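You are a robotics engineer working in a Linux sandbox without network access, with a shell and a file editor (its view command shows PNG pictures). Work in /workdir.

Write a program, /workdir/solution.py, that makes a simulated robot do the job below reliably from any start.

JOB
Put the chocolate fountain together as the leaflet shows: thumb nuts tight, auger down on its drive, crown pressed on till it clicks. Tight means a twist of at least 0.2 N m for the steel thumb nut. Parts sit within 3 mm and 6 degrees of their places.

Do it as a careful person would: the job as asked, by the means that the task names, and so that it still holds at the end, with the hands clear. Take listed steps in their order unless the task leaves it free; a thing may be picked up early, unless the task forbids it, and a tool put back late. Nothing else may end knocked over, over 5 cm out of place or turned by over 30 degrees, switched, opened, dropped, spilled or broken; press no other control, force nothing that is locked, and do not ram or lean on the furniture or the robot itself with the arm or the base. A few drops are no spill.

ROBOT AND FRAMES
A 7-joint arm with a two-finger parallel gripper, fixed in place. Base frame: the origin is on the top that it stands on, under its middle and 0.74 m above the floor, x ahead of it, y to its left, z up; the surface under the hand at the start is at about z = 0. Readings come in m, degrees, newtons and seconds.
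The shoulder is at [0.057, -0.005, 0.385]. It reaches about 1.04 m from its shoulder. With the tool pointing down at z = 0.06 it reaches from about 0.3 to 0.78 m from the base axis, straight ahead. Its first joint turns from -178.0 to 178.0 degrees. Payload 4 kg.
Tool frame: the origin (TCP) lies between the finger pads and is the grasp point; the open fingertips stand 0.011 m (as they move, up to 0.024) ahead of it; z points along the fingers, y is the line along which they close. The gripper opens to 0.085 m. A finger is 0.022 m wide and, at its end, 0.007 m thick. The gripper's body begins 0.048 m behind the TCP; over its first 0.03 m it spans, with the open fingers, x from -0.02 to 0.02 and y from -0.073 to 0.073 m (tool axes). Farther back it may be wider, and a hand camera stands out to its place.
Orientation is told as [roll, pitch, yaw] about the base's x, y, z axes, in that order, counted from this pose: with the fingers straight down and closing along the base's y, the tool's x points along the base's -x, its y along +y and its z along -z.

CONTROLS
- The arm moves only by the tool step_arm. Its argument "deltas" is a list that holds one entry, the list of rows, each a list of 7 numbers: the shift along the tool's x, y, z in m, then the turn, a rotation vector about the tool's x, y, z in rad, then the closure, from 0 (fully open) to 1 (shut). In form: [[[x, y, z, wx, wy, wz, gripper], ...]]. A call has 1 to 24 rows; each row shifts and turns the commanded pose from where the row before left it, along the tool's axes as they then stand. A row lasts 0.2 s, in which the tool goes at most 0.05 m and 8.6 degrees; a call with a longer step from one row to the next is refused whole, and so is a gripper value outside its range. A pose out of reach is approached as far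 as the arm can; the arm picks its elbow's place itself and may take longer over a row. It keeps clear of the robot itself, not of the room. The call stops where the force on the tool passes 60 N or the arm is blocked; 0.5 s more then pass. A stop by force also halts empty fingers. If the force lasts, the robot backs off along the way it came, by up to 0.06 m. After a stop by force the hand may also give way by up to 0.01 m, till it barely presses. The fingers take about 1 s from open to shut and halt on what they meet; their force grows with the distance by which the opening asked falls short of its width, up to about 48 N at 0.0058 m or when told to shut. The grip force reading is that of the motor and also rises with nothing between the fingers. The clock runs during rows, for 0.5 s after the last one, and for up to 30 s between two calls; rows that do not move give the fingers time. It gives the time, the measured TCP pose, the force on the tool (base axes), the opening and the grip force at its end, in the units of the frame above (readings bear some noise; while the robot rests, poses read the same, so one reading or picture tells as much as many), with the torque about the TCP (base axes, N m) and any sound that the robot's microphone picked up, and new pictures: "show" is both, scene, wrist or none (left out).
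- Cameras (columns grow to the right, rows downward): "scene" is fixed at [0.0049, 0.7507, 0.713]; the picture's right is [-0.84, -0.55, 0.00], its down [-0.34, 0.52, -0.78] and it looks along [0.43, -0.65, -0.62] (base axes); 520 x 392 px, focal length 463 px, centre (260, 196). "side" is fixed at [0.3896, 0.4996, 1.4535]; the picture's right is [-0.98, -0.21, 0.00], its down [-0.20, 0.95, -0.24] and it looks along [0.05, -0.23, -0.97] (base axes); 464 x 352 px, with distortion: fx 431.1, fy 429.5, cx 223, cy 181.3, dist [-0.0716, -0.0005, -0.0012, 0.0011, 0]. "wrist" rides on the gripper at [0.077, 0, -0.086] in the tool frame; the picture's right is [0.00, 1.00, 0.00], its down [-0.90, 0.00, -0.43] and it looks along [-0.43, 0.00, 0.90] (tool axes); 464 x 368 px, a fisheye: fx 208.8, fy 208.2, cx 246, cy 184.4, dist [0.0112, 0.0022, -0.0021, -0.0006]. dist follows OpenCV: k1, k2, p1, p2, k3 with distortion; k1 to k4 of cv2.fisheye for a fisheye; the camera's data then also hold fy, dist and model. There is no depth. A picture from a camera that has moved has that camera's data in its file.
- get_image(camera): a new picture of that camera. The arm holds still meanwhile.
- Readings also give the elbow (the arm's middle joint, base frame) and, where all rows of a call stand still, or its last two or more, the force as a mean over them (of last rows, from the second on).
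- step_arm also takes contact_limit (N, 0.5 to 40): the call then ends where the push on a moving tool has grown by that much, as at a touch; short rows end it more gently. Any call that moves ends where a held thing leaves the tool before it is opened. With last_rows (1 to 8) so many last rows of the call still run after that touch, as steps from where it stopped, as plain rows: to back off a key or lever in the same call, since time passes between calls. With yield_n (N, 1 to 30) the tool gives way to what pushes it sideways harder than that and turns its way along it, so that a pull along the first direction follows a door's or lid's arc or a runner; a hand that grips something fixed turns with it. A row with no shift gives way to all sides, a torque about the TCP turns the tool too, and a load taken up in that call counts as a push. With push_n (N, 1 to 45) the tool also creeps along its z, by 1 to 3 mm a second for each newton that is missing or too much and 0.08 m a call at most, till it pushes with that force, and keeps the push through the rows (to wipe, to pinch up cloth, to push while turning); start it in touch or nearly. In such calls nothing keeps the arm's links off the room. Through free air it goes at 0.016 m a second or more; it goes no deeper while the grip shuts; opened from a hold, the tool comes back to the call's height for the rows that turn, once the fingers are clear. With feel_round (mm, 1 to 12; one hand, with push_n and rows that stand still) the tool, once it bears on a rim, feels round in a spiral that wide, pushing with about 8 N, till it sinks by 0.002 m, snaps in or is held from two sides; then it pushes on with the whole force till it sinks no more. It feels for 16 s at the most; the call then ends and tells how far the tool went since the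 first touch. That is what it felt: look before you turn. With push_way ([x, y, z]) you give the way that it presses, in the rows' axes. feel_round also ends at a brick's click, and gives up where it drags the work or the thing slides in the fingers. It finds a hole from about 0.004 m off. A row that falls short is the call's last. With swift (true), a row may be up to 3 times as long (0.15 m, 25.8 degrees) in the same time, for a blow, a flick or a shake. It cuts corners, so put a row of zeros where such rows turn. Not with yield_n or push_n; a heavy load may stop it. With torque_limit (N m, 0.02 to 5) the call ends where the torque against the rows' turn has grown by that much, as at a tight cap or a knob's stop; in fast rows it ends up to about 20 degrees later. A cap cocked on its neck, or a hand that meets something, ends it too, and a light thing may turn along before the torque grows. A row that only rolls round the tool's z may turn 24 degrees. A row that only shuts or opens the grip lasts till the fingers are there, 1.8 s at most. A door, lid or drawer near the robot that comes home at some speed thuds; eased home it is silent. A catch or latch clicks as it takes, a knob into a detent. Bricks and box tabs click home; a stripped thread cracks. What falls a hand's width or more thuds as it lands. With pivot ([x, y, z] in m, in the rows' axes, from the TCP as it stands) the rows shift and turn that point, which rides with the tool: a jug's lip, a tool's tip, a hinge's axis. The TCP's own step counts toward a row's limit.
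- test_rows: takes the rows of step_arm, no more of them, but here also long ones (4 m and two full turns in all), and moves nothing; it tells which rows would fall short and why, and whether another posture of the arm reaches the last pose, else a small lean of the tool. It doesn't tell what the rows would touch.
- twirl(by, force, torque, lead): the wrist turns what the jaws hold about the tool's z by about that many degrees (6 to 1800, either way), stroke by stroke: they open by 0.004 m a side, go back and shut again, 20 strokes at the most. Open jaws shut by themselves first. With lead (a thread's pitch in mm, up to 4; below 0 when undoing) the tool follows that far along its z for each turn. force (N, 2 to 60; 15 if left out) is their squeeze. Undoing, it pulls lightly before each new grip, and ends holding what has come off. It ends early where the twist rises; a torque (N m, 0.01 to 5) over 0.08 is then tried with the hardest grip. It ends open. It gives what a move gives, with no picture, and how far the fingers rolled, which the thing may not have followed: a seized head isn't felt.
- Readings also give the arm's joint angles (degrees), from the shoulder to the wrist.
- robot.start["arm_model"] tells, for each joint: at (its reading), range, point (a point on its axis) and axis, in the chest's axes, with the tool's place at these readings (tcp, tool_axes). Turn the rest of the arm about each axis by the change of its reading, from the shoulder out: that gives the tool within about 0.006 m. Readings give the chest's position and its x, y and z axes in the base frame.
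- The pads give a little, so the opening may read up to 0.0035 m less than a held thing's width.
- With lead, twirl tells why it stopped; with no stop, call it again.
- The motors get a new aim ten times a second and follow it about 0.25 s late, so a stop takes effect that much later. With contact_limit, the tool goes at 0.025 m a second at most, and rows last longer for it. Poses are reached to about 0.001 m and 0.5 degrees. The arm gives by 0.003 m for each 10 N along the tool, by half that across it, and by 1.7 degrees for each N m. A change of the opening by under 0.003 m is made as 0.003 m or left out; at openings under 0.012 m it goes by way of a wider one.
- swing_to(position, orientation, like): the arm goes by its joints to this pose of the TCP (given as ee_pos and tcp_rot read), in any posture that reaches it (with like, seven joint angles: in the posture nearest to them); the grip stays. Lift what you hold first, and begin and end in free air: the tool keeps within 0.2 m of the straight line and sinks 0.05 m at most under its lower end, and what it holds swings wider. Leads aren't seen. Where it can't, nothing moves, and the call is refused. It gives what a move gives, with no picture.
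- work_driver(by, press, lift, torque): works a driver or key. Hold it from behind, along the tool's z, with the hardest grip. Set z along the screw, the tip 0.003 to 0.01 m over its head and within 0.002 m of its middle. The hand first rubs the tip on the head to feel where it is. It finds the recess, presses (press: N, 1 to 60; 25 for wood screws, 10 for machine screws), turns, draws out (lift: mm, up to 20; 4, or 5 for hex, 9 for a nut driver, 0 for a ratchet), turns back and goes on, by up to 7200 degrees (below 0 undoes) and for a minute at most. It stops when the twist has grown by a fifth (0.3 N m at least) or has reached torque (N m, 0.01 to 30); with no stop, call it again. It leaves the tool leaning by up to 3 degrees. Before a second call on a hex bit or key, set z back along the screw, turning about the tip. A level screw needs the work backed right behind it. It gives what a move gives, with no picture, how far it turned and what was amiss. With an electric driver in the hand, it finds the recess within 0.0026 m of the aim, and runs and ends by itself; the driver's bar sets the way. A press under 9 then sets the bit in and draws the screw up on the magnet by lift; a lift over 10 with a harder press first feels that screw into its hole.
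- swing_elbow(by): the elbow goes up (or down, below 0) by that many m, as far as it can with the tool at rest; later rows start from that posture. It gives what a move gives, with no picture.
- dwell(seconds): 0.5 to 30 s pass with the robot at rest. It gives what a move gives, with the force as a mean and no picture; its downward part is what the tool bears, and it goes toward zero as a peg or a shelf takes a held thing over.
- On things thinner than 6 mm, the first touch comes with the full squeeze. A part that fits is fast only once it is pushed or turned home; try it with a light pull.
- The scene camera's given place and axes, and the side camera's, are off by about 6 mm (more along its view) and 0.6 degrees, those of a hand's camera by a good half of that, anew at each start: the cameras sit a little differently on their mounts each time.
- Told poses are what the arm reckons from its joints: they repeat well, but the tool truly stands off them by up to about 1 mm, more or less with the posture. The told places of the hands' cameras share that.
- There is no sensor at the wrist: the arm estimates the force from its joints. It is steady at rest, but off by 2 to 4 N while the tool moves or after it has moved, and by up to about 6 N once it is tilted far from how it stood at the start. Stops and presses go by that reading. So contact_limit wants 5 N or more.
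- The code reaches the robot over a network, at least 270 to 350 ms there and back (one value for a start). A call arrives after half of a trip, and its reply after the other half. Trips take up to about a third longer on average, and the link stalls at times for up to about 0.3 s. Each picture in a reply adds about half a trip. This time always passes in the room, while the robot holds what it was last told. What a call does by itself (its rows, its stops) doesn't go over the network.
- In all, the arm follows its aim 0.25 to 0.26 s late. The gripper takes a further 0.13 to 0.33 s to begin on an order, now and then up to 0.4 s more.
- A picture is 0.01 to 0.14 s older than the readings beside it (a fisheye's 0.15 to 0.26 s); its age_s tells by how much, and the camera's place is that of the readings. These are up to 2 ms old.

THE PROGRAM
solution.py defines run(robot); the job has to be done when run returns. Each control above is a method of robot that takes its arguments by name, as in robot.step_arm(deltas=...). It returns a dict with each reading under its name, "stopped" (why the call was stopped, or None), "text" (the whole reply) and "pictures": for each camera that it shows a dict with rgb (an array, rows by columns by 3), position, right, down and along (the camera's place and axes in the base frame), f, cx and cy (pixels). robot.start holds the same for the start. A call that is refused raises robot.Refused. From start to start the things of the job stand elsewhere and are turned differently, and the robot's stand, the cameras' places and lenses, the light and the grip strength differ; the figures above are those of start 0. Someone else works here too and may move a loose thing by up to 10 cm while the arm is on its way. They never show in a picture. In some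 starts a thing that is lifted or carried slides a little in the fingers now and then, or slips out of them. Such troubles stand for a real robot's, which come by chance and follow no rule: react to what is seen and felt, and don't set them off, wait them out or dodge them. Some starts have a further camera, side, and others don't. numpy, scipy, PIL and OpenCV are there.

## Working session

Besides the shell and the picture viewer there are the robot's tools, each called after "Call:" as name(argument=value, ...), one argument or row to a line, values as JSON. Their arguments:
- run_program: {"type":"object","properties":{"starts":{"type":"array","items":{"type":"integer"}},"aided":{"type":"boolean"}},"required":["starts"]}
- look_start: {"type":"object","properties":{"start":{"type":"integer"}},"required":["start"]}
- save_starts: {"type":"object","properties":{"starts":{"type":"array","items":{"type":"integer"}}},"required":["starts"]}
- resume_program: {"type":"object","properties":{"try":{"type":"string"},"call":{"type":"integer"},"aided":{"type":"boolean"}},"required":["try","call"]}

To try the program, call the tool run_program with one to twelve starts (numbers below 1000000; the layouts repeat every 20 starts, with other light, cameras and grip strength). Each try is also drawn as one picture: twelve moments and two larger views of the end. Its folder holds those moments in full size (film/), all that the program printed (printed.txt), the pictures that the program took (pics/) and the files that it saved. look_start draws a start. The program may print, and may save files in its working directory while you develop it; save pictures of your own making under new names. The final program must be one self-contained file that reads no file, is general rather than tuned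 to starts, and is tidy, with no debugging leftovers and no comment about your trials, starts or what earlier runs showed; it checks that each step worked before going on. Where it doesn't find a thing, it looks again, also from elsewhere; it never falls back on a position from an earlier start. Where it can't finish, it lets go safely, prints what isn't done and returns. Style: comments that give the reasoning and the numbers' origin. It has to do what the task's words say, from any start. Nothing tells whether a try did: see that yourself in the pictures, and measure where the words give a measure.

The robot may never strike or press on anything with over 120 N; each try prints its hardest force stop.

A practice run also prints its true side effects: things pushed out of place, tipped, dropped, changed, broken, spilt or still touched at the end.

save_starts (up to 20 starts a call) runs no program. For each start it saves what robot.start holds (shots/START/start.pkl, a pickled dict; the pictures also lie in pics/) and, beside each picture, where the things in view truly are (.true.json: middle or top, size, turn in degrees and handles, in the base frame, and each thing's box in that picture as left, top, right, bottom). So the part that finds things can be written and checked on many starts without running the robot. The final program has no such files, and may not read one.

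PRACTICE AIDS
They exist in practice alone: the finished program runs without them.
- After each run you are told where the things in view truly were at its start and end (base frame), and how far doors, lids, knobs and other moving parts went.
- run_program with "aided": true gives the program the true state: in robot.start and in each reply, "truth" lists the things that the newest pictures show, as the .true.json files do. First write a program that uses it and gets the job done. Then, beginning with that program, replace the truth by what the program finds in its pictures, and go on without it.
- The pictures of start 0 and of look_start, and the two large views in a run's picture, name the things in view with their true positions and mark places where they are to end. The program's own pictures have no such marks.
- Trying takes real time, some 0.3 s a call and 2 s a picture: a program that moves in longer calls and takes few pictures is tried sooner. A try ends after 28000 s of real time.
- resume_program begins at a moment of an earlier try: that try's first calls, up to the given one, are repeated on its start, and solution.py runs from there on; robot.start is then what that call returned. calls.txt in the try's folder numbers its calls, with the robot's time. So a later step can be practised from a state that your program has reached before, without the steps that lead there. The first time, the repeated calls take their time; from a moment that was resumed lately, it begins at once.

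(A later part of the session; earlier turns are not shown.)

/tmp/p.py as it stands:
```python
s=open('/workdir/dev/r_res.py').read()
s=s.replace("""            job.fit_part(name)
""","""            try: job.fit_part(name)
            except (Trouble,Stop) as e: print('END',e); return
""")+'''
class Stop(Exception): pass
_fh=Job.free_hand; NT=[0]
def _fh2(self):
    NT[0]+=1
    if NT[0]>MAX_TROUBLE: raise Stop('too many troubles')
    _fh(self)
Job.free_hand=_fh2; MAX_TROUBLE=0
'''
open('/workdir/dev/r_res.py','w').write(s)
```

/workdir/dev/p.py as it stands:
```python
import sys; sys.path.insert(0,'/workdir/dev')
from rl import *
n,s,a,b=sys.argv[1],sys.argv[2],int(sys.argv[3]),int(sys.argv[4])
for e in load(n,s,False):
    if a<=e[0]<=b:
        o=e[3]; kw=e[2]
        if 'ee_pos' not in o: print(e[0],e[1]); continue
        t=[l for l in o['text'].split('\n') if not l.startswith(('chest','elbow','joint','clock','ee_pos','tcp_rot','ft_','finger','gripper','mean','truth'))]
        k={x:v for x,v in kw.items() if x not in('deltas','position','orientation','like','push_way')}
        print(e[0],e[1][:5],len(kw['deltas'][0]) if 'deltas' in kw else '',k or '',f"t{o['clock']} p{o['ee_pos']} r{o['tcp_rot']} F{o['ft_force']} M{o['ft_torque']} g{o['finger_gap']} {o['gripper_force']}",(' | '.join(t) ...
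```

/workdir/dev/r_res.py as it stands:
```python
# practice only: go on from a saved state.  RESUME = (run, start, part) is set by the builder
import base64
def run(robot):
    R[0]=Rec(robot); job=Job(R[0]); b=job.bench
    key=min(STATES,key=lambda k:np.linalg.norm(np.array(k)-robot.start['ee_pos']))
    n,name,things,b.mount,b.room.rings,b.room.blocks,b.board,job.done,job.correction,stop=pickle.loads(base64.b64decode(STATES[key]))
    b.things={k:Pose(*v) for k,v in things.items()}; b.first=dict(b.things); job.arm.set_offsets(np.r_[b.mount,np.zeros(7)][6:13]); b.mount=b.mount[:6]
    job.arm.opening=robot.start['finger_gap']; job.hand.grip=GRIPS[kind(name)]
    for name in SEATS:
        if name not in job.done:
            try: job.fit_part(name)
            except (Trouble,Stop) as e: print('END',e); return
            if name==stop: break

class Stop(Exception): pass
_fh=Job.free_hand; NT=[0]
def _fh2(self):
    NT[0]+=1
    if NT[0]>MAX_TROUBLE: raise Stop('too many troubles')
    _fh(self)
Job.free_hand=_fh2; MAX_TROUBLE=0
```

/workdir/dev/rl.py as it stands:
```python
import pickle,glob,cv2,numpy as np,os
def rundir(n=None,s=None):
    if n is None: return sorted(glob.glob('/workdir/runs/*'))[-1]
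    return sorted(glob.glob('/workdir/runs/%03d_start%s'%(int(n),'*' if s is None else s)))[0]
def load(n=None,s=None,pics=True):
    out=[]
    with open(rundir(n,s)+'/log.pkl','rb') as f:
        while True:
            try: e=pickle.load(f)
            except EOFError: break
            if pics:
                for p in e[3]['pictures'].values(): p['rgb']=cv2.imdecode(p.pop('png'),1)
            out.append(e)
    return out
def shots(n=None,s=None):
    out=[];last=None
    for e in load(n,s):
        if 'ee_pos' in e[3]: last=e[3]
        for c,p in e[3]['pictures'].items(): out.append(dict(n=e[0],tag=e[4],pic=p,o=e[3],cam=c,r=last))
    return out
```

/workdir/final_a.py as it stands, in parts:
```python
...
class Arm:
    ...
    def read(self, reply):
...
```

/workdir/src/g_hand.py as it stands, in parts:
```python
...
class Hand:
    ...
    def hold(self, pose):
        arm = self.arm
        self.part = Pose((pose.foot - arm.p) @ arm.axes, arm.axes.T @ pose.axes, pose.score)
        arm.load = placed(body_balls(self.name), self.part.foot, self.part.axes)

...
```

```bash
cd /workdir && cat > dev/t30.py <<'E'
import glob,re,os,numpy as np
ent=[];dn=[];hold=[]
for f in sorted(glob.glob('runs/0[23]*/dbg.txt')):
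    if int(f[5:8])<29: continue
    L=open(f).read().splitlines()
    base=None
    for i,l in enumerate(L):
        if ' base ' in l: base=l
        m=re.match(r'(\d+) enter (nut \d) (\[.*?\]) stop ([\d.]+)',l)
        if m:
            ent.append((float(m[4]),f[5:-8],m[1],m[2],m[3],base))
        m=re.match(r'(\d+) down (nut \d) stop ([-\d.]+)',l)
        if m: dn.append((float(m[3])+75.5,f[5:-8],m[1],m[2]))
        m=re.match(r'(\d+) hold (nut \d) (\[.*?\]) ([\d.]+) tilt ([\d.]+) s (\S+)',l)
        if m and (float(m[4])>1.0 or abs(float(m[3][1:-1].split()[2]))>1.5): hold.append((f[5:-8],l))
e=np.array([x[0] for x in ent]); print('enter n',len(e)); print(np.histogram(e,bins=np.arange(80,96.1,0.5)))
for x in ent:
    if x[0]>84.1 or x[0]<83.0 or x[4]!='[0.0 0.0]': print(x)
d=np.array([x[0] for x in dn]); print('down',len(d),np.sort(d)[[0,1,2,3,4,-5,-4,-3,-2,-1]])
for h in hold: print(h)
E
python3 dev/t30.py; python3 dev/p.py 37 163 205 232 2>&1 | cut -c1-230
```

```text
enter n 122
(array([ 0,  0,  0,  0,  0,  0, 43, 62,  4,  2,  1,  0,  0,  0,  2,  4,  4,
        0,  0,  0,  0,  0,  0,  0,  0,  0,  0,  0,  0,  0,  0,  0]), array([80. , 80.5, 81. , 81.5, 82. , 82.5, 83. , 83.5, 84. , 84.5, 85. ,
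       85.5, 86. , 86.5, 87. , 87.5, 88. , 88.5, 89. , 89.5, 90. , 90.5,
       91. , 91.5, 92. , 92.5, 93. , 93.5, 94. , 94.5, 95. , 95.5, 96. ]))
(87.6, '031_start117', '238', 'nut 2', '[0.0 0.0]', '234 base [1.1 0.9] 0.50')
(83.4, '031_start117', '243', 'nut 2', '[1.7 1.0]', '234 base [1.1 0.9] 0.50')
(84.6, '032_start127', '106', 'nut 1', '[0.0 0.0]', '102 base [-0.1 -0.3] 0.51')
(87.4, '034_start200', '387', 'nut 2', '[0.0 0.0]', '383 base [0.2 0.5] 0.46')
(87.7, '034_start200', '392', 'nut 2', '[1.7 1.0]', '383 base [0.2 0.5] 0.46')
(83.0, '034_start200', '397', 'nut 2', '[-1.7 -1.0]', '383 base [0.2 0.5] 0.46')
(88.0, '035_start144', '100', 'nut 1', '[0.0 0.0]', '96 base [0.7 0.5] 0.52')
(88.3, '035_start144', '105', 'nut 1', '[1.7 1.0]', '96 base [0.7 0.5] 0.52')
(87.8, '035_start144', '110', 'nut 1', '[-1.7 -1.0]', '96 base [0.7 0.5] 0.52')
(83.7, '035_start144', '115', 'nut 1', '[0.0 2.0]', '96 base [0.7 0.5] 0.52')
(87.0, '035_start147', '112', 'nut 1', '[0.0 0.0]', '108 base [0.4 -0.3] 0.51')
(87.9, '035_start147', '117', 'nut 1', '[1.7 1.0]', '108 base [0.4 -0.3] 0.51')
(83.2, '035_start147', '122', 'nut 1', '[-1.7 -1.0]', '108 base [0.4 -0.3] 0.51')
(88.3, '035_start157', '104', 'nut 1', '[0.0 0.0]', '100 base [0.8 0.6] 0.59')
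(88.2, '035_start157', '109', 'nut 1', '[1.7 1.0]', '100 base [0.8 0.6] 0.59')
(83.8, '035_start157', '114', 'nut 1', '[-1.7 -1.0]', '100 base [0.8 0.6] 0.59')
(84.6, '036_start149', '196', 'nut 2', '[0.0 0.0]', '192 base [0.1 0.2] 0.55')
(84.3, '036_start152', '223', 'nut 2', '[0.0 0.0]', '219 base [-0.2 -0.3] 0.60')
(85.1, '036_start161', '271', 'nut 2', '[0.0 0.0]', '267 base [-0.3 0.0] 0.46')
down 112 [83.  83.  83.  83.2 83.2 84.  84.1 84.3 84.6 84.6]
('032_start124', '95 hold nut 1 [1.0 -0.1 0.4] 1.1 tilt 0.0 s 0.35/0.55')
('032_start124', '184 hold nut 2 [0.4 4.1 -2.8] 4.1 tilt 0.2 s 0.43/0.59')
('032_start127', '102 hold nut 1 [0.4 -0.1 -2.1] 0.4 tilt 0.0 s 0.47/0.50')
('034_start200', '127 hold nut 1 [0.1 -5.3 -7.3] 5.3 tilt 0.6 s 0.41/0.51')
('034_start224', '266 hold nut 1 [0.7 -0.1 -1.7] 0.7 tilt 0.2 s 0.39/0.64')
('034_start228', '97 hold nut 1 [1.1 0.0 0.5] 1.1 tilt 0.0 s 0.53/0.61')
('034_start239', '307 hold nut 2 [-0.1 0.1 -1.7] 0.1 tilt 0.2 s 0.44/0.57')
('035_start157', '100 hold nut 1 [-0.1 -0.1 -1.8] 0.1 tilt 0.7 s 0.39/0.47')
('036_start145', '235 hold nut 2 [-1.1 -0.1 0.5] 1.1 tilt 0.3 s 0.59/0.51')
('036_start181', '108 hold nut 1 [1.1 -0.0 0.0] 1.1 tilt 0.2 s 0.43/0.58')
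Traceback (most recent call last):
  File "/workdir/dev/p.py", line 4, in <module>
    for e in load(n,s,False):
             ~~~~^^^^^^^^^^^
  File "/workdir/dev/rl.py", line 7, in load
    with open(rundir(n,s)+'/log.pkl','rb') as f:
         ~~~~^^^^^^^^^^^^^^^^^^^^^^^^^^^^^
FileNotFoundError: [Errno 2] No such file or directory: '/workdir/runs/037_start163/log.pkl'
```

```bash
cd /workdir && sed -n 205,235p runs/037_start163/calls.txt | cut -c1-260; cat runs/037_start163/printed.txt; ls runs/037_start163 runs/038_start163; cat dev/hook.py dev/r.py dev/probe.py
```

```text
205 481.7 s get_image
206 483.8 s step_arm
207 485.6 s step_arm
208 487.6 s step_arm
209 490.9 s swing_to
210 492.1 s step_arm
211 492.5 s get_image
212 493.8 s step_arm
213 496.4 s step_arm
214 496.8 s get_image
215 498.9 s step_arm
216 499.2 s get_image
217 503.0 s step_arm
218 506.4 s swing_to
219 508.7 s swing_to
220 510.5 s swing_to
221 515.3 s swing_to
222 517.1 s step_arm
223 517.5 s get_image
224 519.4 s step_arm
225 519.7 s get_image
226 521.1 s step_arm
227 523.9 s step_arm
228 525.5 s step_arm
229 527.0 s step_arm
230 529.1 s step_arm
231 530.5 s step_arm
232 531.8 s step_arm
233 535.2 s swing_to
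234 537.1 s step_arm
235 539.9 s step_arm
nut 2: it is not on its stud
nut 2: the nut is not to be found
nut 2: the nut is not to be found
nut 2: the arm finds no way there
nut 2: the arm finds no way there
nut 2: the arm finds no way there
nut 2: the arm finds no way there
Stopped: the arm finds no way there.  Not fitted: nut 2, auger, large, sleeve 1, middle, sleeve 2, small, crown
runs/037_start163:
calls.txt
film
film.png
pics
printed.txt
solution.py

runs/038_start163:
calls.txt
film
film.png
pics
printed.txt
probe.pkl
solution.py
# ---- dev hook
import pickle, time
class Rec:
    def __init__(s,robot):
        s._r=robot; s.start=robot.start; s.Refused=robot.Refused; s.log=[]; s.n=0; s.tag=''; s.truth={}
        s._note('start',{},robot.start)
    def _note(s,name,kw,o):
        if o.get('truth') is not None: s.last_truth=o['truth']
        d={k:v for k,v in o.items() if k not in('pictures',)}
        d['pictures']={c:dict({k:v for k,v in p.items() if k!='rgb'},png=cv2.imencode('.png',p['rgb'])[1]) for c,p in (o.get('pictures') or {}).items()}
        with open('log.pkl','ab') as f: pickle.dump((s.n,name,kw,d,s.tag),f)
    def __getattr__(s,name):
        def call(**kw):
            o=getattr(s._r,name)(**kw); s.n+=1; s._note(name,kw,o); return o
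        return call
def brief(o):
    t=[l for l in o['text'].split('\n') if not l.startswith(('chest','elbow','joint','clock','ee_pos','tcp_rot','ft_','finger','gripper','mean'))]
    return f"t{o['clock']} p{o['ee_pos']} r{o['tcp_rot']} F{o['ft_force']} M{o['ft_torque']} gap{o['finger_gap']} gf{o['gripper_force']} {' | '.join(t)[:260]}"


def fm(a): return '['+' '.join('%.1f'%x for x in np.ravel(a))+']'
R=[None]
def DBG(*a):
    with open('dbg.txt','a') as f: print(R[0].n,*a,file=f)
_run=run; _fit=Job.fit_part
def _fit2(self,name):
    R[0].tag=name; DBG('==',name,self.arm.reply['clock']); b=self.bench
    with open('state.pkl','ab') as f: pickle.dump((R[0].n,name,{k:tuple(v) for k,v in b.things.items()},np.r_[b.mount,b.arm.offsets],b.room.rings,b.room.blocks,b.board,list(self.done),self.correction),f)
    _fit(self,name)
Job.fit_part=_fit2
def run(robot):
    R[0]=Rec(robot); _run(R[0])
import pickle
def run(robot):
    s = robot.start
    print(s['text'][:600])
    o = robot.get_image(camera='wrist')
    for t in o.get('truth') or []:
        if any(w in t['name'] for w in ('nut', 'base', 'column', 'auger')): print(t)
    o2 = robot.dwell(seconds=1.0)
    print(o2['text'][:400])
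    pickle.dump((s, o, o2), open('probe.pkl', 'wb'))
```

```bash
cd /workdir && cat src/d_view.py src/e_parts.py; ls runs/037_start163/pics | sed -n 1,200p | tr '\n' ' '; cat runs/037_start163/pics/223_wrist.json
```

```text
# ---------------------------------------------------------------------------- pictures

def blurred(image, sigma):
    return cv2.GaussianBlur(image, (0, 0), sigma)


def sample(image, uv):
    """The image's values at a two-dimensional array of pixel places."""
    return cv2.remap(image, uv.astype(np.float32), None, cv2.INTER_LINEAR)


def edge_tensor(image, sigma, reach, floor):
    """Per pixel the products of the slopes (xx, xy, yy), summed over the colours.

    They are scaled by the strongest edge within `reach` pixels, so that a faint edge on dull
    steel counts nearly as much as a glint.  `floor` is the slope of the picture's grain.
    """
    smooth = blurred(image, sigma)
    gx, gy = (cv2.Sobel(smooth, cv2.CV_32F, *order, scale=1 / 8) for order in ((1, 0), (0, 1)))
    tensor = np.dstack([(a * b).mean(axis=2) for a, b in ((gx, gx), (gx, gy), (gy, gy))])
    strongest = cv2.dilate(tensor[..., 0] + tensor[..., 2], np.ones((2 * reach + 1,) * 2))
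    return tensor / (blurred(strongest, reach / 2) + floor ** 2)[..., None]


class View:
    """A picture of the hand camera, and where it was taken from."""

    def __init__(self, picture, arm, mount):
        self.rgb = picture['rgb'].astype(np.float32)
        self.told = (np.array(picture['position']),
                     np.array([picture[name] for name in ('right', 'down', 'along')]))
        self.focal = np.array([picture['f'], picture['fy']])
        self.centre = np.array([picture['cx'], picture['cy']])
        self.lens = [*picture['dist'][::-1], 1]
        hand = hand_balls(min(arm.gap, WIDEST))
        self.hand = placed(hand[hand[:, 2] > -0.085], arm.p, arm.axes)
        self.q, self.tensors = arm.q, {}
        self.correct(mount, arm.offsets)

    def correct(self, mount, offsets):
        """mount: how the camera's true place and turn differ from the told ones, in its axes."""
        (position, basis), (shift, turn) = self.told, arm_error(self.q, offsets)
        self.origin = shift + turn @ (position + mount[:3] @ basis)
        self.basis = rot_of(mount[3:]).T @ basis @ turn.T

    def pixels(self, points):
        own = (points - self.origin) @ self.basis.T
        off = np.hypot(own[..., 0], own[..., 1]) + 1e-12
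        angle = np.arctan2(off, own[..., 2])
        scale = angle * np.polyval(self.lens, angle * angle) / off
        return own[..., :2] * scale[..., None] * self.focal + self.centre

    def sights(self, uv):
        """The lines of sight through pixels."""
        flat = (uv - self.centre) / self.focal
        bent = np.linalg.norm(flat, axis=-1, keepdims=True) + 1e-12
        angle = bent / np.polyval(self.lens, bent * bent)
        angle = bent / np.polyval(self.lens, angle * angle)
        return np.concatenate([flat / bent * np.sin(angle), np.cos(angle)], -1) @ self.basis

    @cached_property
    def in_lens(self):
        """1 inside the fisheye's image circle, which ends 63 degrees off its axis."""
        mask = np.zeros(self.rgb.shape[:2], np.float32)
        cv2.circle(mask, tuple(map(int, self.centre)), int(1.1 * self.focal[0]), 1, -1)
        mask[:2], mask[-2:], mask[:, :2], mask[:, -2:] = 0, 0, 0, 0
        return mask

    @cached_property
    def open_view(self):
        """1 where the picture shows the room and not the hand."""
        mask = self.in_lens.copy()
        for ball, uv in zip(self.hand, self.pixels(self.hand[:, :3])):
            size = self.focal[0] * (ball[3] + 0.002) / np.linalg.norm(ball[:3] - self.origin)
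            cv2.circle(mask, tuple(map(int, uv)), int(size) + 1, 0, -1)
        return mask

    def edges(self, blur):
        """The edge tensor at twice the picture's size, so that it can be read between pixels.

        With a blur (pixels) it serves a search in steps, and the hand's own edges are left out.
        """
        if blur not in self.tensors:
            large = cv2.resize(self.rgb, None, fx=2, fy=2, interpolation=cv2.INTER_CUBIC)
            tensor = edge_tensor(large, 1.4 if blur else 1.0, 3, 1.5)
            if blur:
                room = cv2.resize(self.open_view, None, fx=2, fy=2)
                tensor = blurred(tensor * room[..., None], 2 * blur)
            self.tensors[blur] = tensor
        return self.tensors[blur]

    def shows(self, points):
        """For each point whether it is in the picture and not behind the hand."""
        sight = points - self.origin
        far = np.linalg.norm(sight, axis=1, keepdims=True)
        offsets = self.hand[:, :3] - self.origin
        along = np.minimum(sight / far @ offsets.T, far)
        miss = (offsets ** 2).sum(axis=1) - 2 * along * (sight / far @ offsets.T) + along ** 2
        hidden = (miss < (self.hand[:, 3] + 0.0005) ** 2).any(axis=1)
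        return (sample(self.in_lens, self.pixels(points)[None])[0] > 0.9) & ~hidden

    def hues(self, grid):
        """The shares of red, green and blue at a two-dimensional array of points."""
        rgb = sample(self.rgb, self.pixels(grid)) + 10      # so that black comes out grey
        return rgb / rgb.sum(axis=-1, keepdims=True)

    def edge_match(self, points, tangents, blur=0):
        """0 to 1 for each point of a drawn edge: how well the picture has an edge along it."""
        uv = self.pixels(points)
        way = self.pixels(points + 1e-4 * tangents) - uv
        x, y = way[..., 0], way[..., 1]
        t = sample(self.edges(blur), 2 * uv + 0.5)
        across = (t[..., 0] * y * y - 2 * t[..., 1] * x * y + t[..., 2] * x * x) / (x * x + y * y)
        # An edge that crosses the drawn one speaks against it.
        return np.maximum(2 * across - t[..., 0] - t[..., 2], -0.1)


# ---------------------------------------------------------------------------- fitting shapes

Pose = namedtuple('Pose', 'foot axes score')


def circle(radius, z, x=0.0):
    """A level circle as rows (point, tangent)."""
    a = np.linspace(0, 2 * np.pi, int(np.clip(2600 * radius, 20, 90)), endpoint=False)
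    c, s = np.cos(a), np.sin(a)
    return np.c_[x + radius * c, radius * s, z + 0 * a, -s, c, 0 * a]


def line(a, b):
    way = np.subtract(b, a)
    count = min(int(np.linalg.norm(way) / 0.002) + 2, 24)
    return np.c_[np.linspace(a, b, count), np.tile(way / np.linalg.norm(way), (count, 1))]


class Shape:
    """The edges that a thing shows, about the middle of its foot.  Sizes are given in mm.

    circles: (radius, z) or (radius, z, x).  rods, of which the two flanks show: (radius, bottom,
    top, x).  body, which hides edges and is in the arm's way: rings (inner, outer, bottom, top).
    """

    def __init__(self, circles, body=(), rods=(), lines=()):
        self.body, self.rods = np.array(body) / 1000, np.array(rods) / 1000
        self.edges = np.vstack([circle(*np.divide(c, 1000)) for c in circles]
                               + [line(*ends) for ends in np.array(lines) / 1000])
        self.radius = max([ring[1] for ring in self.body], default=0)
        self.height = self.edges[:, 2].max()
        self.long = self.height > 0.1

    def foot_height(self, tilt):
        """How high the middle of its foot is above its lowest point when it is tilted."""
        c, s = np.cos(np.radians(tilt)), np.sin(np.radians(tilt))
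        return max(outer * s - z * c for _, outer, *ends in self.body for z in ends)

    def wire(self, eye):
        """The edges in sight from a point of the thing's own frame."""
        wire = [self.edges]
        for radius, bottom, top, x in self.rods:
            to_eye = eye - [x, 0, 0]
            off = np.degrees(np.arccos(radius / max(np.hypot(*to_eye[:2]), radius)))
            for side in (off, -off) if off else ():
                flank = [x, 0, 0] + radius * heading(bearing(to_eye) + side)
                wire.append(line(at(flank, bottom), at(flank, top)))
        wire = np.vstack(wire)
        sight = eye - wire[:, :3]
        sight /= np.linalg.norm(sight, axis=1, keepdims=True)
        way = wire[:, None, :3] + np.geomspace(0.001, 0.2, 40)[:, None] * sight[:, None]
        rho, z = np.hypot(way[..., 0], way[..., 1]), way[..., 2]
        hidden = np.zeros(rho.shape, bool)
        for inner, outer, bottom, top in self.body:
            hidden |= (rho > inner + 1e-4) & (rho < outer - 1e-4) & (z > bottom) & (z < top)
        hidden[0] = False       # never none at all
        return wire[~hidden.any(axis=1)]


def fit(views, shape, foot, axes, spread):
    """The pose near the given one that lays a shape's edges best on those in the pictures.

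    spread: how far off it may be, along its own x, y, z in mm and about them in degrees.
    The score runs from 0 to 1; it is lowered where little of the thing is in sight.
    """
    wires = [shape.wire((view.origin - foot) @ axes) for view in views]
    seen = [wire[view.shows(foot + wire[:, :3] @ axes.T)] for view, wire in zip(views, wires)]
    if not any(map(len, seen)):
        return Pose(foot, axes, 0.0)
    count = max(sum(map(len, seen)), 0.6 * max(map(len, wires)))
    spread = np.r_[np.divide(spread[:3], 1000), np.radians(spread[3:])]
    middle = np.vstack(seen)[:, :3].mean(axis=0) * UP      # turns about it shift the edges least

    def poses(changes):
        turned = axes @ rot_of(changes[:, 3:])
        return foot + (changes[:, :3] + middle) @ axes.T - turned @ middle, turned

    def scores(changes):
        feet, turned = poses(changes)
        turned = turned.transpose(0, 2, 1)
        return sum(view.edge_match(feet[:, None] + own[:, :3] @ turned, own[:, 3:] @ turned).sum(1)
                   for view, own in zip(views, seen) if len(own)) / count

    # A cloud of poses is drawn together round its best ones; unlike a descent it gets past the
    # side peaks that the reflections in the steel make.
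    rng = np.random.default_rng(0)
    cloud = rng.normal(size=(900, 6))
    for shrink in 0.3 * 0.68 ** np.arange(10):
        value = scores(cloud * spread) - 0.004 * (cloud[:, spread > 0] ** 2).sum(axis=1)
        best = cloud[np.argsort(-value)[:16]]
        parent, other, one, two = rng.integers(16, size=(4, 240))
        cloud = np.vstack([best, best[np.minimum(parent, other)] + 0.4 * (best[one] - best[two])
                           + shrink * rng.normal(size=(240, 6))])
    feet, turned = poses(best[:1] * spread)
    return Pose(feet[0], turned[0], float(scores(best[:1] * spread)[0]))


def weakest_match(views, shape, pose):
    """A pose's score among those edges alone that run the way in which it fits worst."""
    weakest = []
    for view in views:
        wire = shape.wire((view.origin - pose.foot) @ pose.axes)
        points, tangents = pose.foot + wire[:, :3] @ pose.axes.T, wire[:, 3:] @ pose.axes.T
        match, seen = view.edge_match(points[None], tangents[None])[0], view.shows(points)
        x, y = (view.pixels(points + 1e-4 * tangents) - view.pixels(points)).T
        groups = [seen & (np.abs(wrap(np.degrees(np.arctan2(y, x)) - way, 180)) < 30)
                  for way in range(0, 180, 15)]
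        weakest.append(min((match[own].mean() for own in groups if own.sum() > 5), default=0))
    return np.mean(weakest)


def rough_scores(views, shape, feet, axes, coarse=1):
    """Scores of a shape at many places close to each other; what is out of sight counts 0."""
    total = np.zeros(len(feet))
    for view in views:
        wire = shape.wire((view.origin - feet.mean(axis=0)) @ axes)
        wire = wire[::len(wire) // 70 + 1]
        total += view.edge_match(feet[:, None] + wire[:, :3] @ axes.T, wire[:, 3:] @ axes.T,
                                 blur=0.6 * coarse).mean(axis=1)
    return total


def level_grid(centre, reach, step, z):
    ticks = np.arange(-reach, reach, step)
    return np.dstack(np.meshgrid(centre[0] + ticks, centre[1] + ticks, z, indexing='ij'))


def search(views, shape, centre, reach, ground, tilt):
    """Likely poses of a round shape that stands or lies at a tilt, the best first.

    ground gives for level places the height of what it rests on, or nan where it cannot be.
    """
    # Steps of 1.5 pixels; a long shape that lies needs many headings and gets by with 3 pixels.
    coarse = 2 if tilt and shape.long else 1
    step = 0.007 * coarse * min(np.linalg.norm(view.origin - centre) for view in views)
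    grid = level_grid(centre, reach, step, 0.0)
    grid[..., 2] = ground(grid[..., :2]) + shape.foot_height(tilt)
    found = []
    for yaw in range(0, 360, 15 if coarse == 1 else 5) if tilt % 180 else (0,):
        axes = rot_z(yaw) @ rot_of([np.radians(tilt), 0, 0])
        feet, scores = grid - at(axes[:, 2], 0) * shape.height / 2, np.zeros(grid.shape[:2])
        for i, j in itertools.product(range(0, len(grid), 24), repeat=2):
            tile, free = feet[i:i + 24, j:j + 24], np.isfinite(grid[i:i + 24, j:j + 24, 2])
            if free.any():
                scores[i:i + 24, j:j + 24][free] = rough_scores(views, shape, tile[free], axes,
                                                                coarse)
        peaks = (scores == maximum_filter(scores, 7)) & (scores > 0.4 * scores.max())
        found += [Pose(foot, axes, score) for foot, score in zip(feet[peaks], scores[peaks])]
    return sorted(found, key=lambda pose: -pose.score)


def odd_spots(views, grid, radius):
    """For a grid of 2 mm, how much each place is unlike the ground all round it, in every view.

    From afar, a small part that has fallen over is just such a spot.
    """
    size, spots = int(radius / 0.002) + 4, []
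    ring = cv2.circle(np.zeros((2 * size + 1,) * 2, np.uint8), (size, size), size, 1)
    for view in views:
        uv = view.pixels(grid)
        plan = blurred(np.dstack([np.log(sample(view.rgb, uv).mean(axis=2) + 20),
                                  8 * view.hues(grid)]), 1.2)       # hues differ far less
        unlike = plan - np.clip(plan, cv2.erode(plan, ring), cv2.dilate(plan, ring))
        unlike = np.linalg.norm(unlike, axis=2) * (sample(view.open_view, uv) > 0.9)
        spots.append(blurred(unlike, 0.25 * size))      # glints lie differently in each view
    return np.min(spots, axis=0)


def best_turn(views, shape, foot):
    """The axes at which a shape that is the same after half a turn fits best."""
    return max((rot_z(yaw) for yaw in range(0, 180, 2)),
               key=lambda axes: rough_scores(views, shape, foot[None], axes)[0])


def green_board(view):
    """Middle, axes and half sizes of the green board that the small parts lie on, or None."""
    grid = level_grid(view.origin, 0.7, 0.004, BOARD_TOP)
    # Green makes up 0.38 of the board's colour, and no more than 0.34 of anything near it.
    green = (view.hues(grid)[..., 1] > 0.358) & (sample(view.open_view, view.pixels(grid)) > 0.9)
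    green = cv2.morphologyEx(green.astype(np.uint8), cv2.MORPH_OPEN, np.ones((3, 3)))
    count, labels, stats, _ = cv2.connectedComponentsWithStats(green)
    if count < 2 or stats[1:, cv2.CC_STAT_AREA].max() * 0.004 ** 2 < 0.03:
        return None
    inside = grid[labels == 1 + stats[1:, cv2.CC_STAT_AREA].argmax()]
    middle, sizes, yaw = cv2.minAreaRect(inside[:, :2].astype(np.float32))
    return at(middle, BOARD_TOP), rot_z(yaw), np.array(sizes) / 2


def printed_points(first, second):
    """Places of the corners of print and the like, from two pictures taken a few cm apart."""
    greys = [cv2.cvtColor(v.rgb, cv2.COLOR_RGB2GRAY).astype(np.uint8) for v in (first, second)]
    room = cv2.erode(first.open_view, np.ones((13, 13))).astype(np.uint8)
    here = cv2.goodFeaturesToTrack(greys[0], 1500, 0.004, 4, mask=room)
    there = cv2.calcOpticalFlowPyrLK(*greys, here, None, winSize=(13, 13))[0]
    back = cv2.calcOpticalFlowPyrLK(*greys[::-1], there, None, winSize=(13, 13))[0]
    same = np.linalg.norm(back - here, axis=2)[:, 0] < 0.5
    a, b = first.sights(here[same, 0]), second.sights(there[same, 0])
    across = np.cross(a, b)
    far = ((np.cross(second.origin - first.origin, b) * across).sum(axis=1)
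           / ((across ** 2).sum(axis=1) + 1e-12))
    points = first.origin + far[:, None] * a
    return points[np.linalg.norm(second.pixels(points) - there[same, 0], axis=1) < 0.7]


# ---------------------------------------------------------------------------- the fountain

STUD = 52       # mm from the bowl's middle to each stud, and from the column's to each hole


def tier_shape(rim):
    return Shape([(19.8, 42), (22.4, 42), (19.8, 24.5), (rim - 0.5, 3)],
                 [(19.8, 22.4, 24.5, 42), (20, rim / 2 + 12, 0, 22), (20, rim - 4, 0, 8),
                  (20, rim, 0, 3)])


# The sizes are the parts' own, as they measure in close pictures and between the jaws.
COLUMN_FOOT = [((a * x0, y0, 3), (a * x1, y1, 3)) for a in (1, -1)
               for x0, y0, x1, y1 in ((24, 12, 64, 12), (24, -12, 64, -12), (66, -10, 66, 10))]
SHAPES = {
    'bowl': Shape([(104, 93.5), (98.8, 92), (89.5, 67)], [(98.8, 104, 0, 92)]),
    'studs': Shape([(r, z, x) for r, z in ((7.5, 72), (3, 93)) for x in (STUD, -STUD)],
                   rods=[(*rod, x) for rod in ((7.5, 60, 72), (3, 74, 93)) for x in (STUD, -STUD)]),
    'seal': Shape([(12.8, 8), (6.5, 7.5), (12.8, 0), (6.5, 0)], [(6.5, 12.8, 0, 7.5)]),
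    'column': Shape([(17.3, 170), (19, 170), (4, 3, STUD), (4, 3, -STUD)],
                    [(17.3, 19, 0, 170), (0, 23, 42, 47)], [(19, 55, 165, 0)], COLUMN_FOOT),
    'tube': Shape([(17.3, 170), (19, 170)], [(17.3, 19, 0, 170)], [(19, 55, 165, 0)]),
    # Seen from above, a lying column shows its flanks best, and its foot only edge-on.
    'lying column': Shape([(19, 170), (23, 45)], [(0, 19, 0, 170)],
                          [(19, z, z + 36, 0) for z in (5, 55, 93, 131)], COLUMN_FOOT[::3]),
    'nut': Shape([(13.2, 15), (4.3, 15), (13.2, 5), (7.8, 0), (4.3, 0)],
                 [(4.3, 13.2, 5, 15), (4.3, 7.8, 0, 5)], [(13.2, 6, 14, 0), (7.8, 1, 4, 0)]),
    'auger': Shape([(6, 200), (14.3, 33)], [(0, 13.8, 33, 160), (0, 6, 0, 200)],
                   [(6, 170, 200, 0), (14, 36, 150, 0)]),
    'tip': Shape([(6, 200)], [(0, 6, 0, 200)], [(6, 178, 200, 0)]),
    'large': tier_shape(70),
    'middle': tier_shape(56),
    'small': tier_shape(43.5),
    'sleeve': Shape([(23, 23), (19.8, 23), (22.8, 0), (19.8, 0)], [(19.8, 22.8, 0, 23)]),
    'crown': Shape([(28.5, 28), (27, 28), (21, 13), (12, 12.5), (22.6, 13), (22.6, 0), (19.5, 0)],
                   [(27, 28.5, 20, 28), (22, 27, 14, 20), (19.5, 22.6, 0, 14),
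                    (12, 22.6, 10.5, 12.4)], [(22.6, 1, 11, 0)]),
}
SMALL_PARTS = ('seal', 'sleeve 1', 'sleeve 2', 'column', 'auger', 'crown', 'nut 1', 'nut 2')
TIERS = ('large', 'middle', 'small')
# The tilts at which a part lies by itself once it has fallen over, and the most that it may have
# while it leans on something.  Seal and sleeves are the same upside down.
RESTS = {'column': (91.8,), 'auger': (90,), 'seal': (90,), 'sleeve': (90,), 'nut': (90, 180),
         'crown': (77, 180)}
MOST_TILT = {'column': 110, 'auger': 110, 'seal': 75, 'sleeve': 75, 'nut': 165, 'crown': 165,
             'large': 15, 'middle': 15, 'small': 15}
# Scores above which a search takes a thing as found; shiny steel scores lower than dull faces.
SURE = {'bowl': 0.28, 'seal': 0.38, 'column': 0.26, 'nut': 0.42, 'auger': 0.26, 'large': 0.28,
        'middle': 0.28, 'small': 0.26, 'sleeve': 0.29, 'crown': 0.26}


def kind(name):
    return name.split()[0]


def tilt_of(pose):
    return float(np.degrees(np.arccos(np.clip(pose.axes[2, 2], -1, 1))))


def stands(pose):
    return tilt_of(pose) <= 2.5


def rests(name):
    return (0, *RESTS.get(kind(name), ()))


def leans(name, tilt):
    return min(abs(tilt - rest) for rest in rests(name)) > 2.5


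def middle_of(name, pose):
    return pose.foot + SHAPES[kind(name)].height / 2 * pose.axes[:, 2]


def leeway(name, pose, mm):
    """The spread for the fit of a resting part whose place may be off by some mm."""
    spin = min(mm, 2) * (name == 'column')          # the rest are round
    swerve = mm if SHAPES[kind(name)].long else 3 * mm
    if leans(name, tilt_of(pose)):
        return 0.7 * mm, 0.7 * mm, 0.7 * mm, 0.6 * swerve, 0.6 * swerve, 3 * spin
    if 45 < tilt_of(pose) < 135:
        return mm, 0.2 * mm, 1.5 * mm, 0.15 * mm, swerve, 3 * spin
    return mm, mm, 0, 0, 0, spin


def body_balls(name):
    """A part as balls about its foot."""
    rods = []
    for inner, outer, bottom, top in SHAPES[kind(name)].body:
        radius = min((outer - inner) / 2 + 0.002, 0.012)
        inset = min(radius, (top - bottom) / 2)
        rods += [beads(at((outer - radius) * heading(a), bottom + inset),
                       at((outer - radius) * heading(a), top - inset), max(radius, 0.005))
                 for a in range(0, 360, 45)]
    if name == 'column':
        rods.append(beads((-0.058, 0, 0.006), (0.058, 0, 0.006), 0.012))
    return np.vstack(rods)


def right_colour(name, views, pose):
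    """Whether the colours at a pose go with a part: edges alone take one ring for another."""
    def ring(radius, z):
        return pose.foot + circle(radius, z)[None, :, :3] @ pose.axes.T

    if kind(name) == 'sleeve':
        # Its dark rim has about half the brightness of the picture's light parts; steel has more.
        shades = [np.median(sample(view.rgb, view.pixels(ring(0.0214, 0.022))))
                  / np.percentile(view.rgb, 90) for view in views]
        if min(shades) > 0.63:
            return False
    # Red makes up half of the colour of the seal's top face, and a third of anything grey.
    red = max(np.median(view.hues(ring(0.0097, 0.008))[..., 0]) for view in views) > 0.44
    return red == (name == 'seal')


000_scene.json 000_scene.png 000_side.json 000_side.png 000_wrist.json 000_wrist.png 004_wrist.json 004_wrist.png 006_wrist.json 006_wrist.png 009_wrist.json 009_wrist.png 012_wrist.json 012_wrist.png 014_wrist.json 014_wrist.png 016_wrist.json 016_wrist.png 019_wrist.json 019_wrist.png 022_wrist.json 022_wrist.png 024_wrist.json 024_wrist.png 029_wrist.json 029_wrist.png 031_wrist.json 031_wrist.png 034_wrist.json 034_wrist.png 038_wrist.json 038_wrist.png 043_wrist.json 043_wrist.png 047_wrist.json 047_wrist.png 050_wrist.json 050_wrist.png 056_wrist.json 056_wrist.png 059_wrist.json 059_wrist.png 077_wrist.json 077_wrist.png 079_wrist.json 079_wrist.png 083_wrist.json 083_wrist.png 086_wrist.json 086_wrist.png 088_wrist.json 088_wrist.png 094_wrist.json 094_wrist.png 096_wrist.json 096_wrist.png 104_wrist.json 104_wrist.png 106_wrist.json 106_wrist.png 109_wrist.json 109_wrist.png 113_wrist.json 113_wrist.png 115_wrist.json 115_wrist.png 120_wrist.json 120_wrist.png 122_wrist.json 122_wrist.png 136_wrist.json 136_wrist.png 173_wrist.json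 173_wrist.png 200_wrist.json 200_wrist.png 202_wrist.json 202_wrist.png 216_wrist.json 216_wrist.png 218_wrist.json 218_wrist.png 232_wrist.json 232_wrist.png 242_wrist.json 242_wrist.png 244_wrist.json 244_wrist.png 250_wrist.json 250_wrist.png 254_wrist.json 254_wrist.png 256_wrist.json 256_wrist.png 265_wrist.json 265_wrist.png 267_wrist.json 267_wrist.png 287_wrist.json 287_wrist.png 290_wrist.json 290_wrist.png 296_wrist.json 296_wrist.png 300_wrist.json 300_wrist.png 303_wrist.json 303_wrist.png 307_wrist.json 307_wrist.png 312_wrist.json 312_wrist.png 317_wrist.json 317_wrist.png 321_wrist.json 321_wrist.png 326_wrist.json 326_wrist.png 329_wrist.json 329_wrist.png 332_wrist.json 332_wrist.png 334_wrist.json 334_wrist.png 336_wrist.json 336_wrist.png 339_wrist.json 339_wrist.png 341_wrist.json 341_wrist.png 347_wrist.json 347_wrist.png 351_wrist.json 351_wrist.png 357_wrist.json 357_wrist.png 360_wrist.json 360_wrist.png 364_wrist.json 364_wrist.png 366_wrist.json 366_wrist.png 369_wrist.json 369_wrist.png 373_wrist.json 373_wrist.png 376_wrist.json 376_wrist.png 378_wrist.json 378_wrist.png 381_wrist.json 381_wrist.png 385_wrist.json 385_wrist.png 392_wrist.json 392_wrist.png 397_wrist.json 397_wrist.png 401_wrist.json 401_wrist.png 403_wrist.json 403_wrist.png 408_wrist.json 408_wrist.png 413_wrist.json 413_wrist.png 416_wrist.json 416_wrist.png 418_wrist.json 418_wrist.png 422_wrist.json 422_wrist.png 427_wrist.json 427_wrist.png 431_wrist.json 431_wrist.png 435_wrist.json 435_wrist.png 443_wrist.json 443_wrist.png 448_wrist.json 448_wrist.png 453_wrist.json 453_wrist.png 457_wrist.json 457_wrist.png 460_wrist.json 460_wrist.png 463_wrist.json 463_wrist.png 467_wrist.json 467_wrist.png 471_wrist.json 471_wrist.png 476_wrist.json 476_wrist.png 481_wrist.json 481_wrist.png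 484_wrist.json 484_wrist.png cat: runs/037_start163/pics/223_wrist.json: No such file or directory
```

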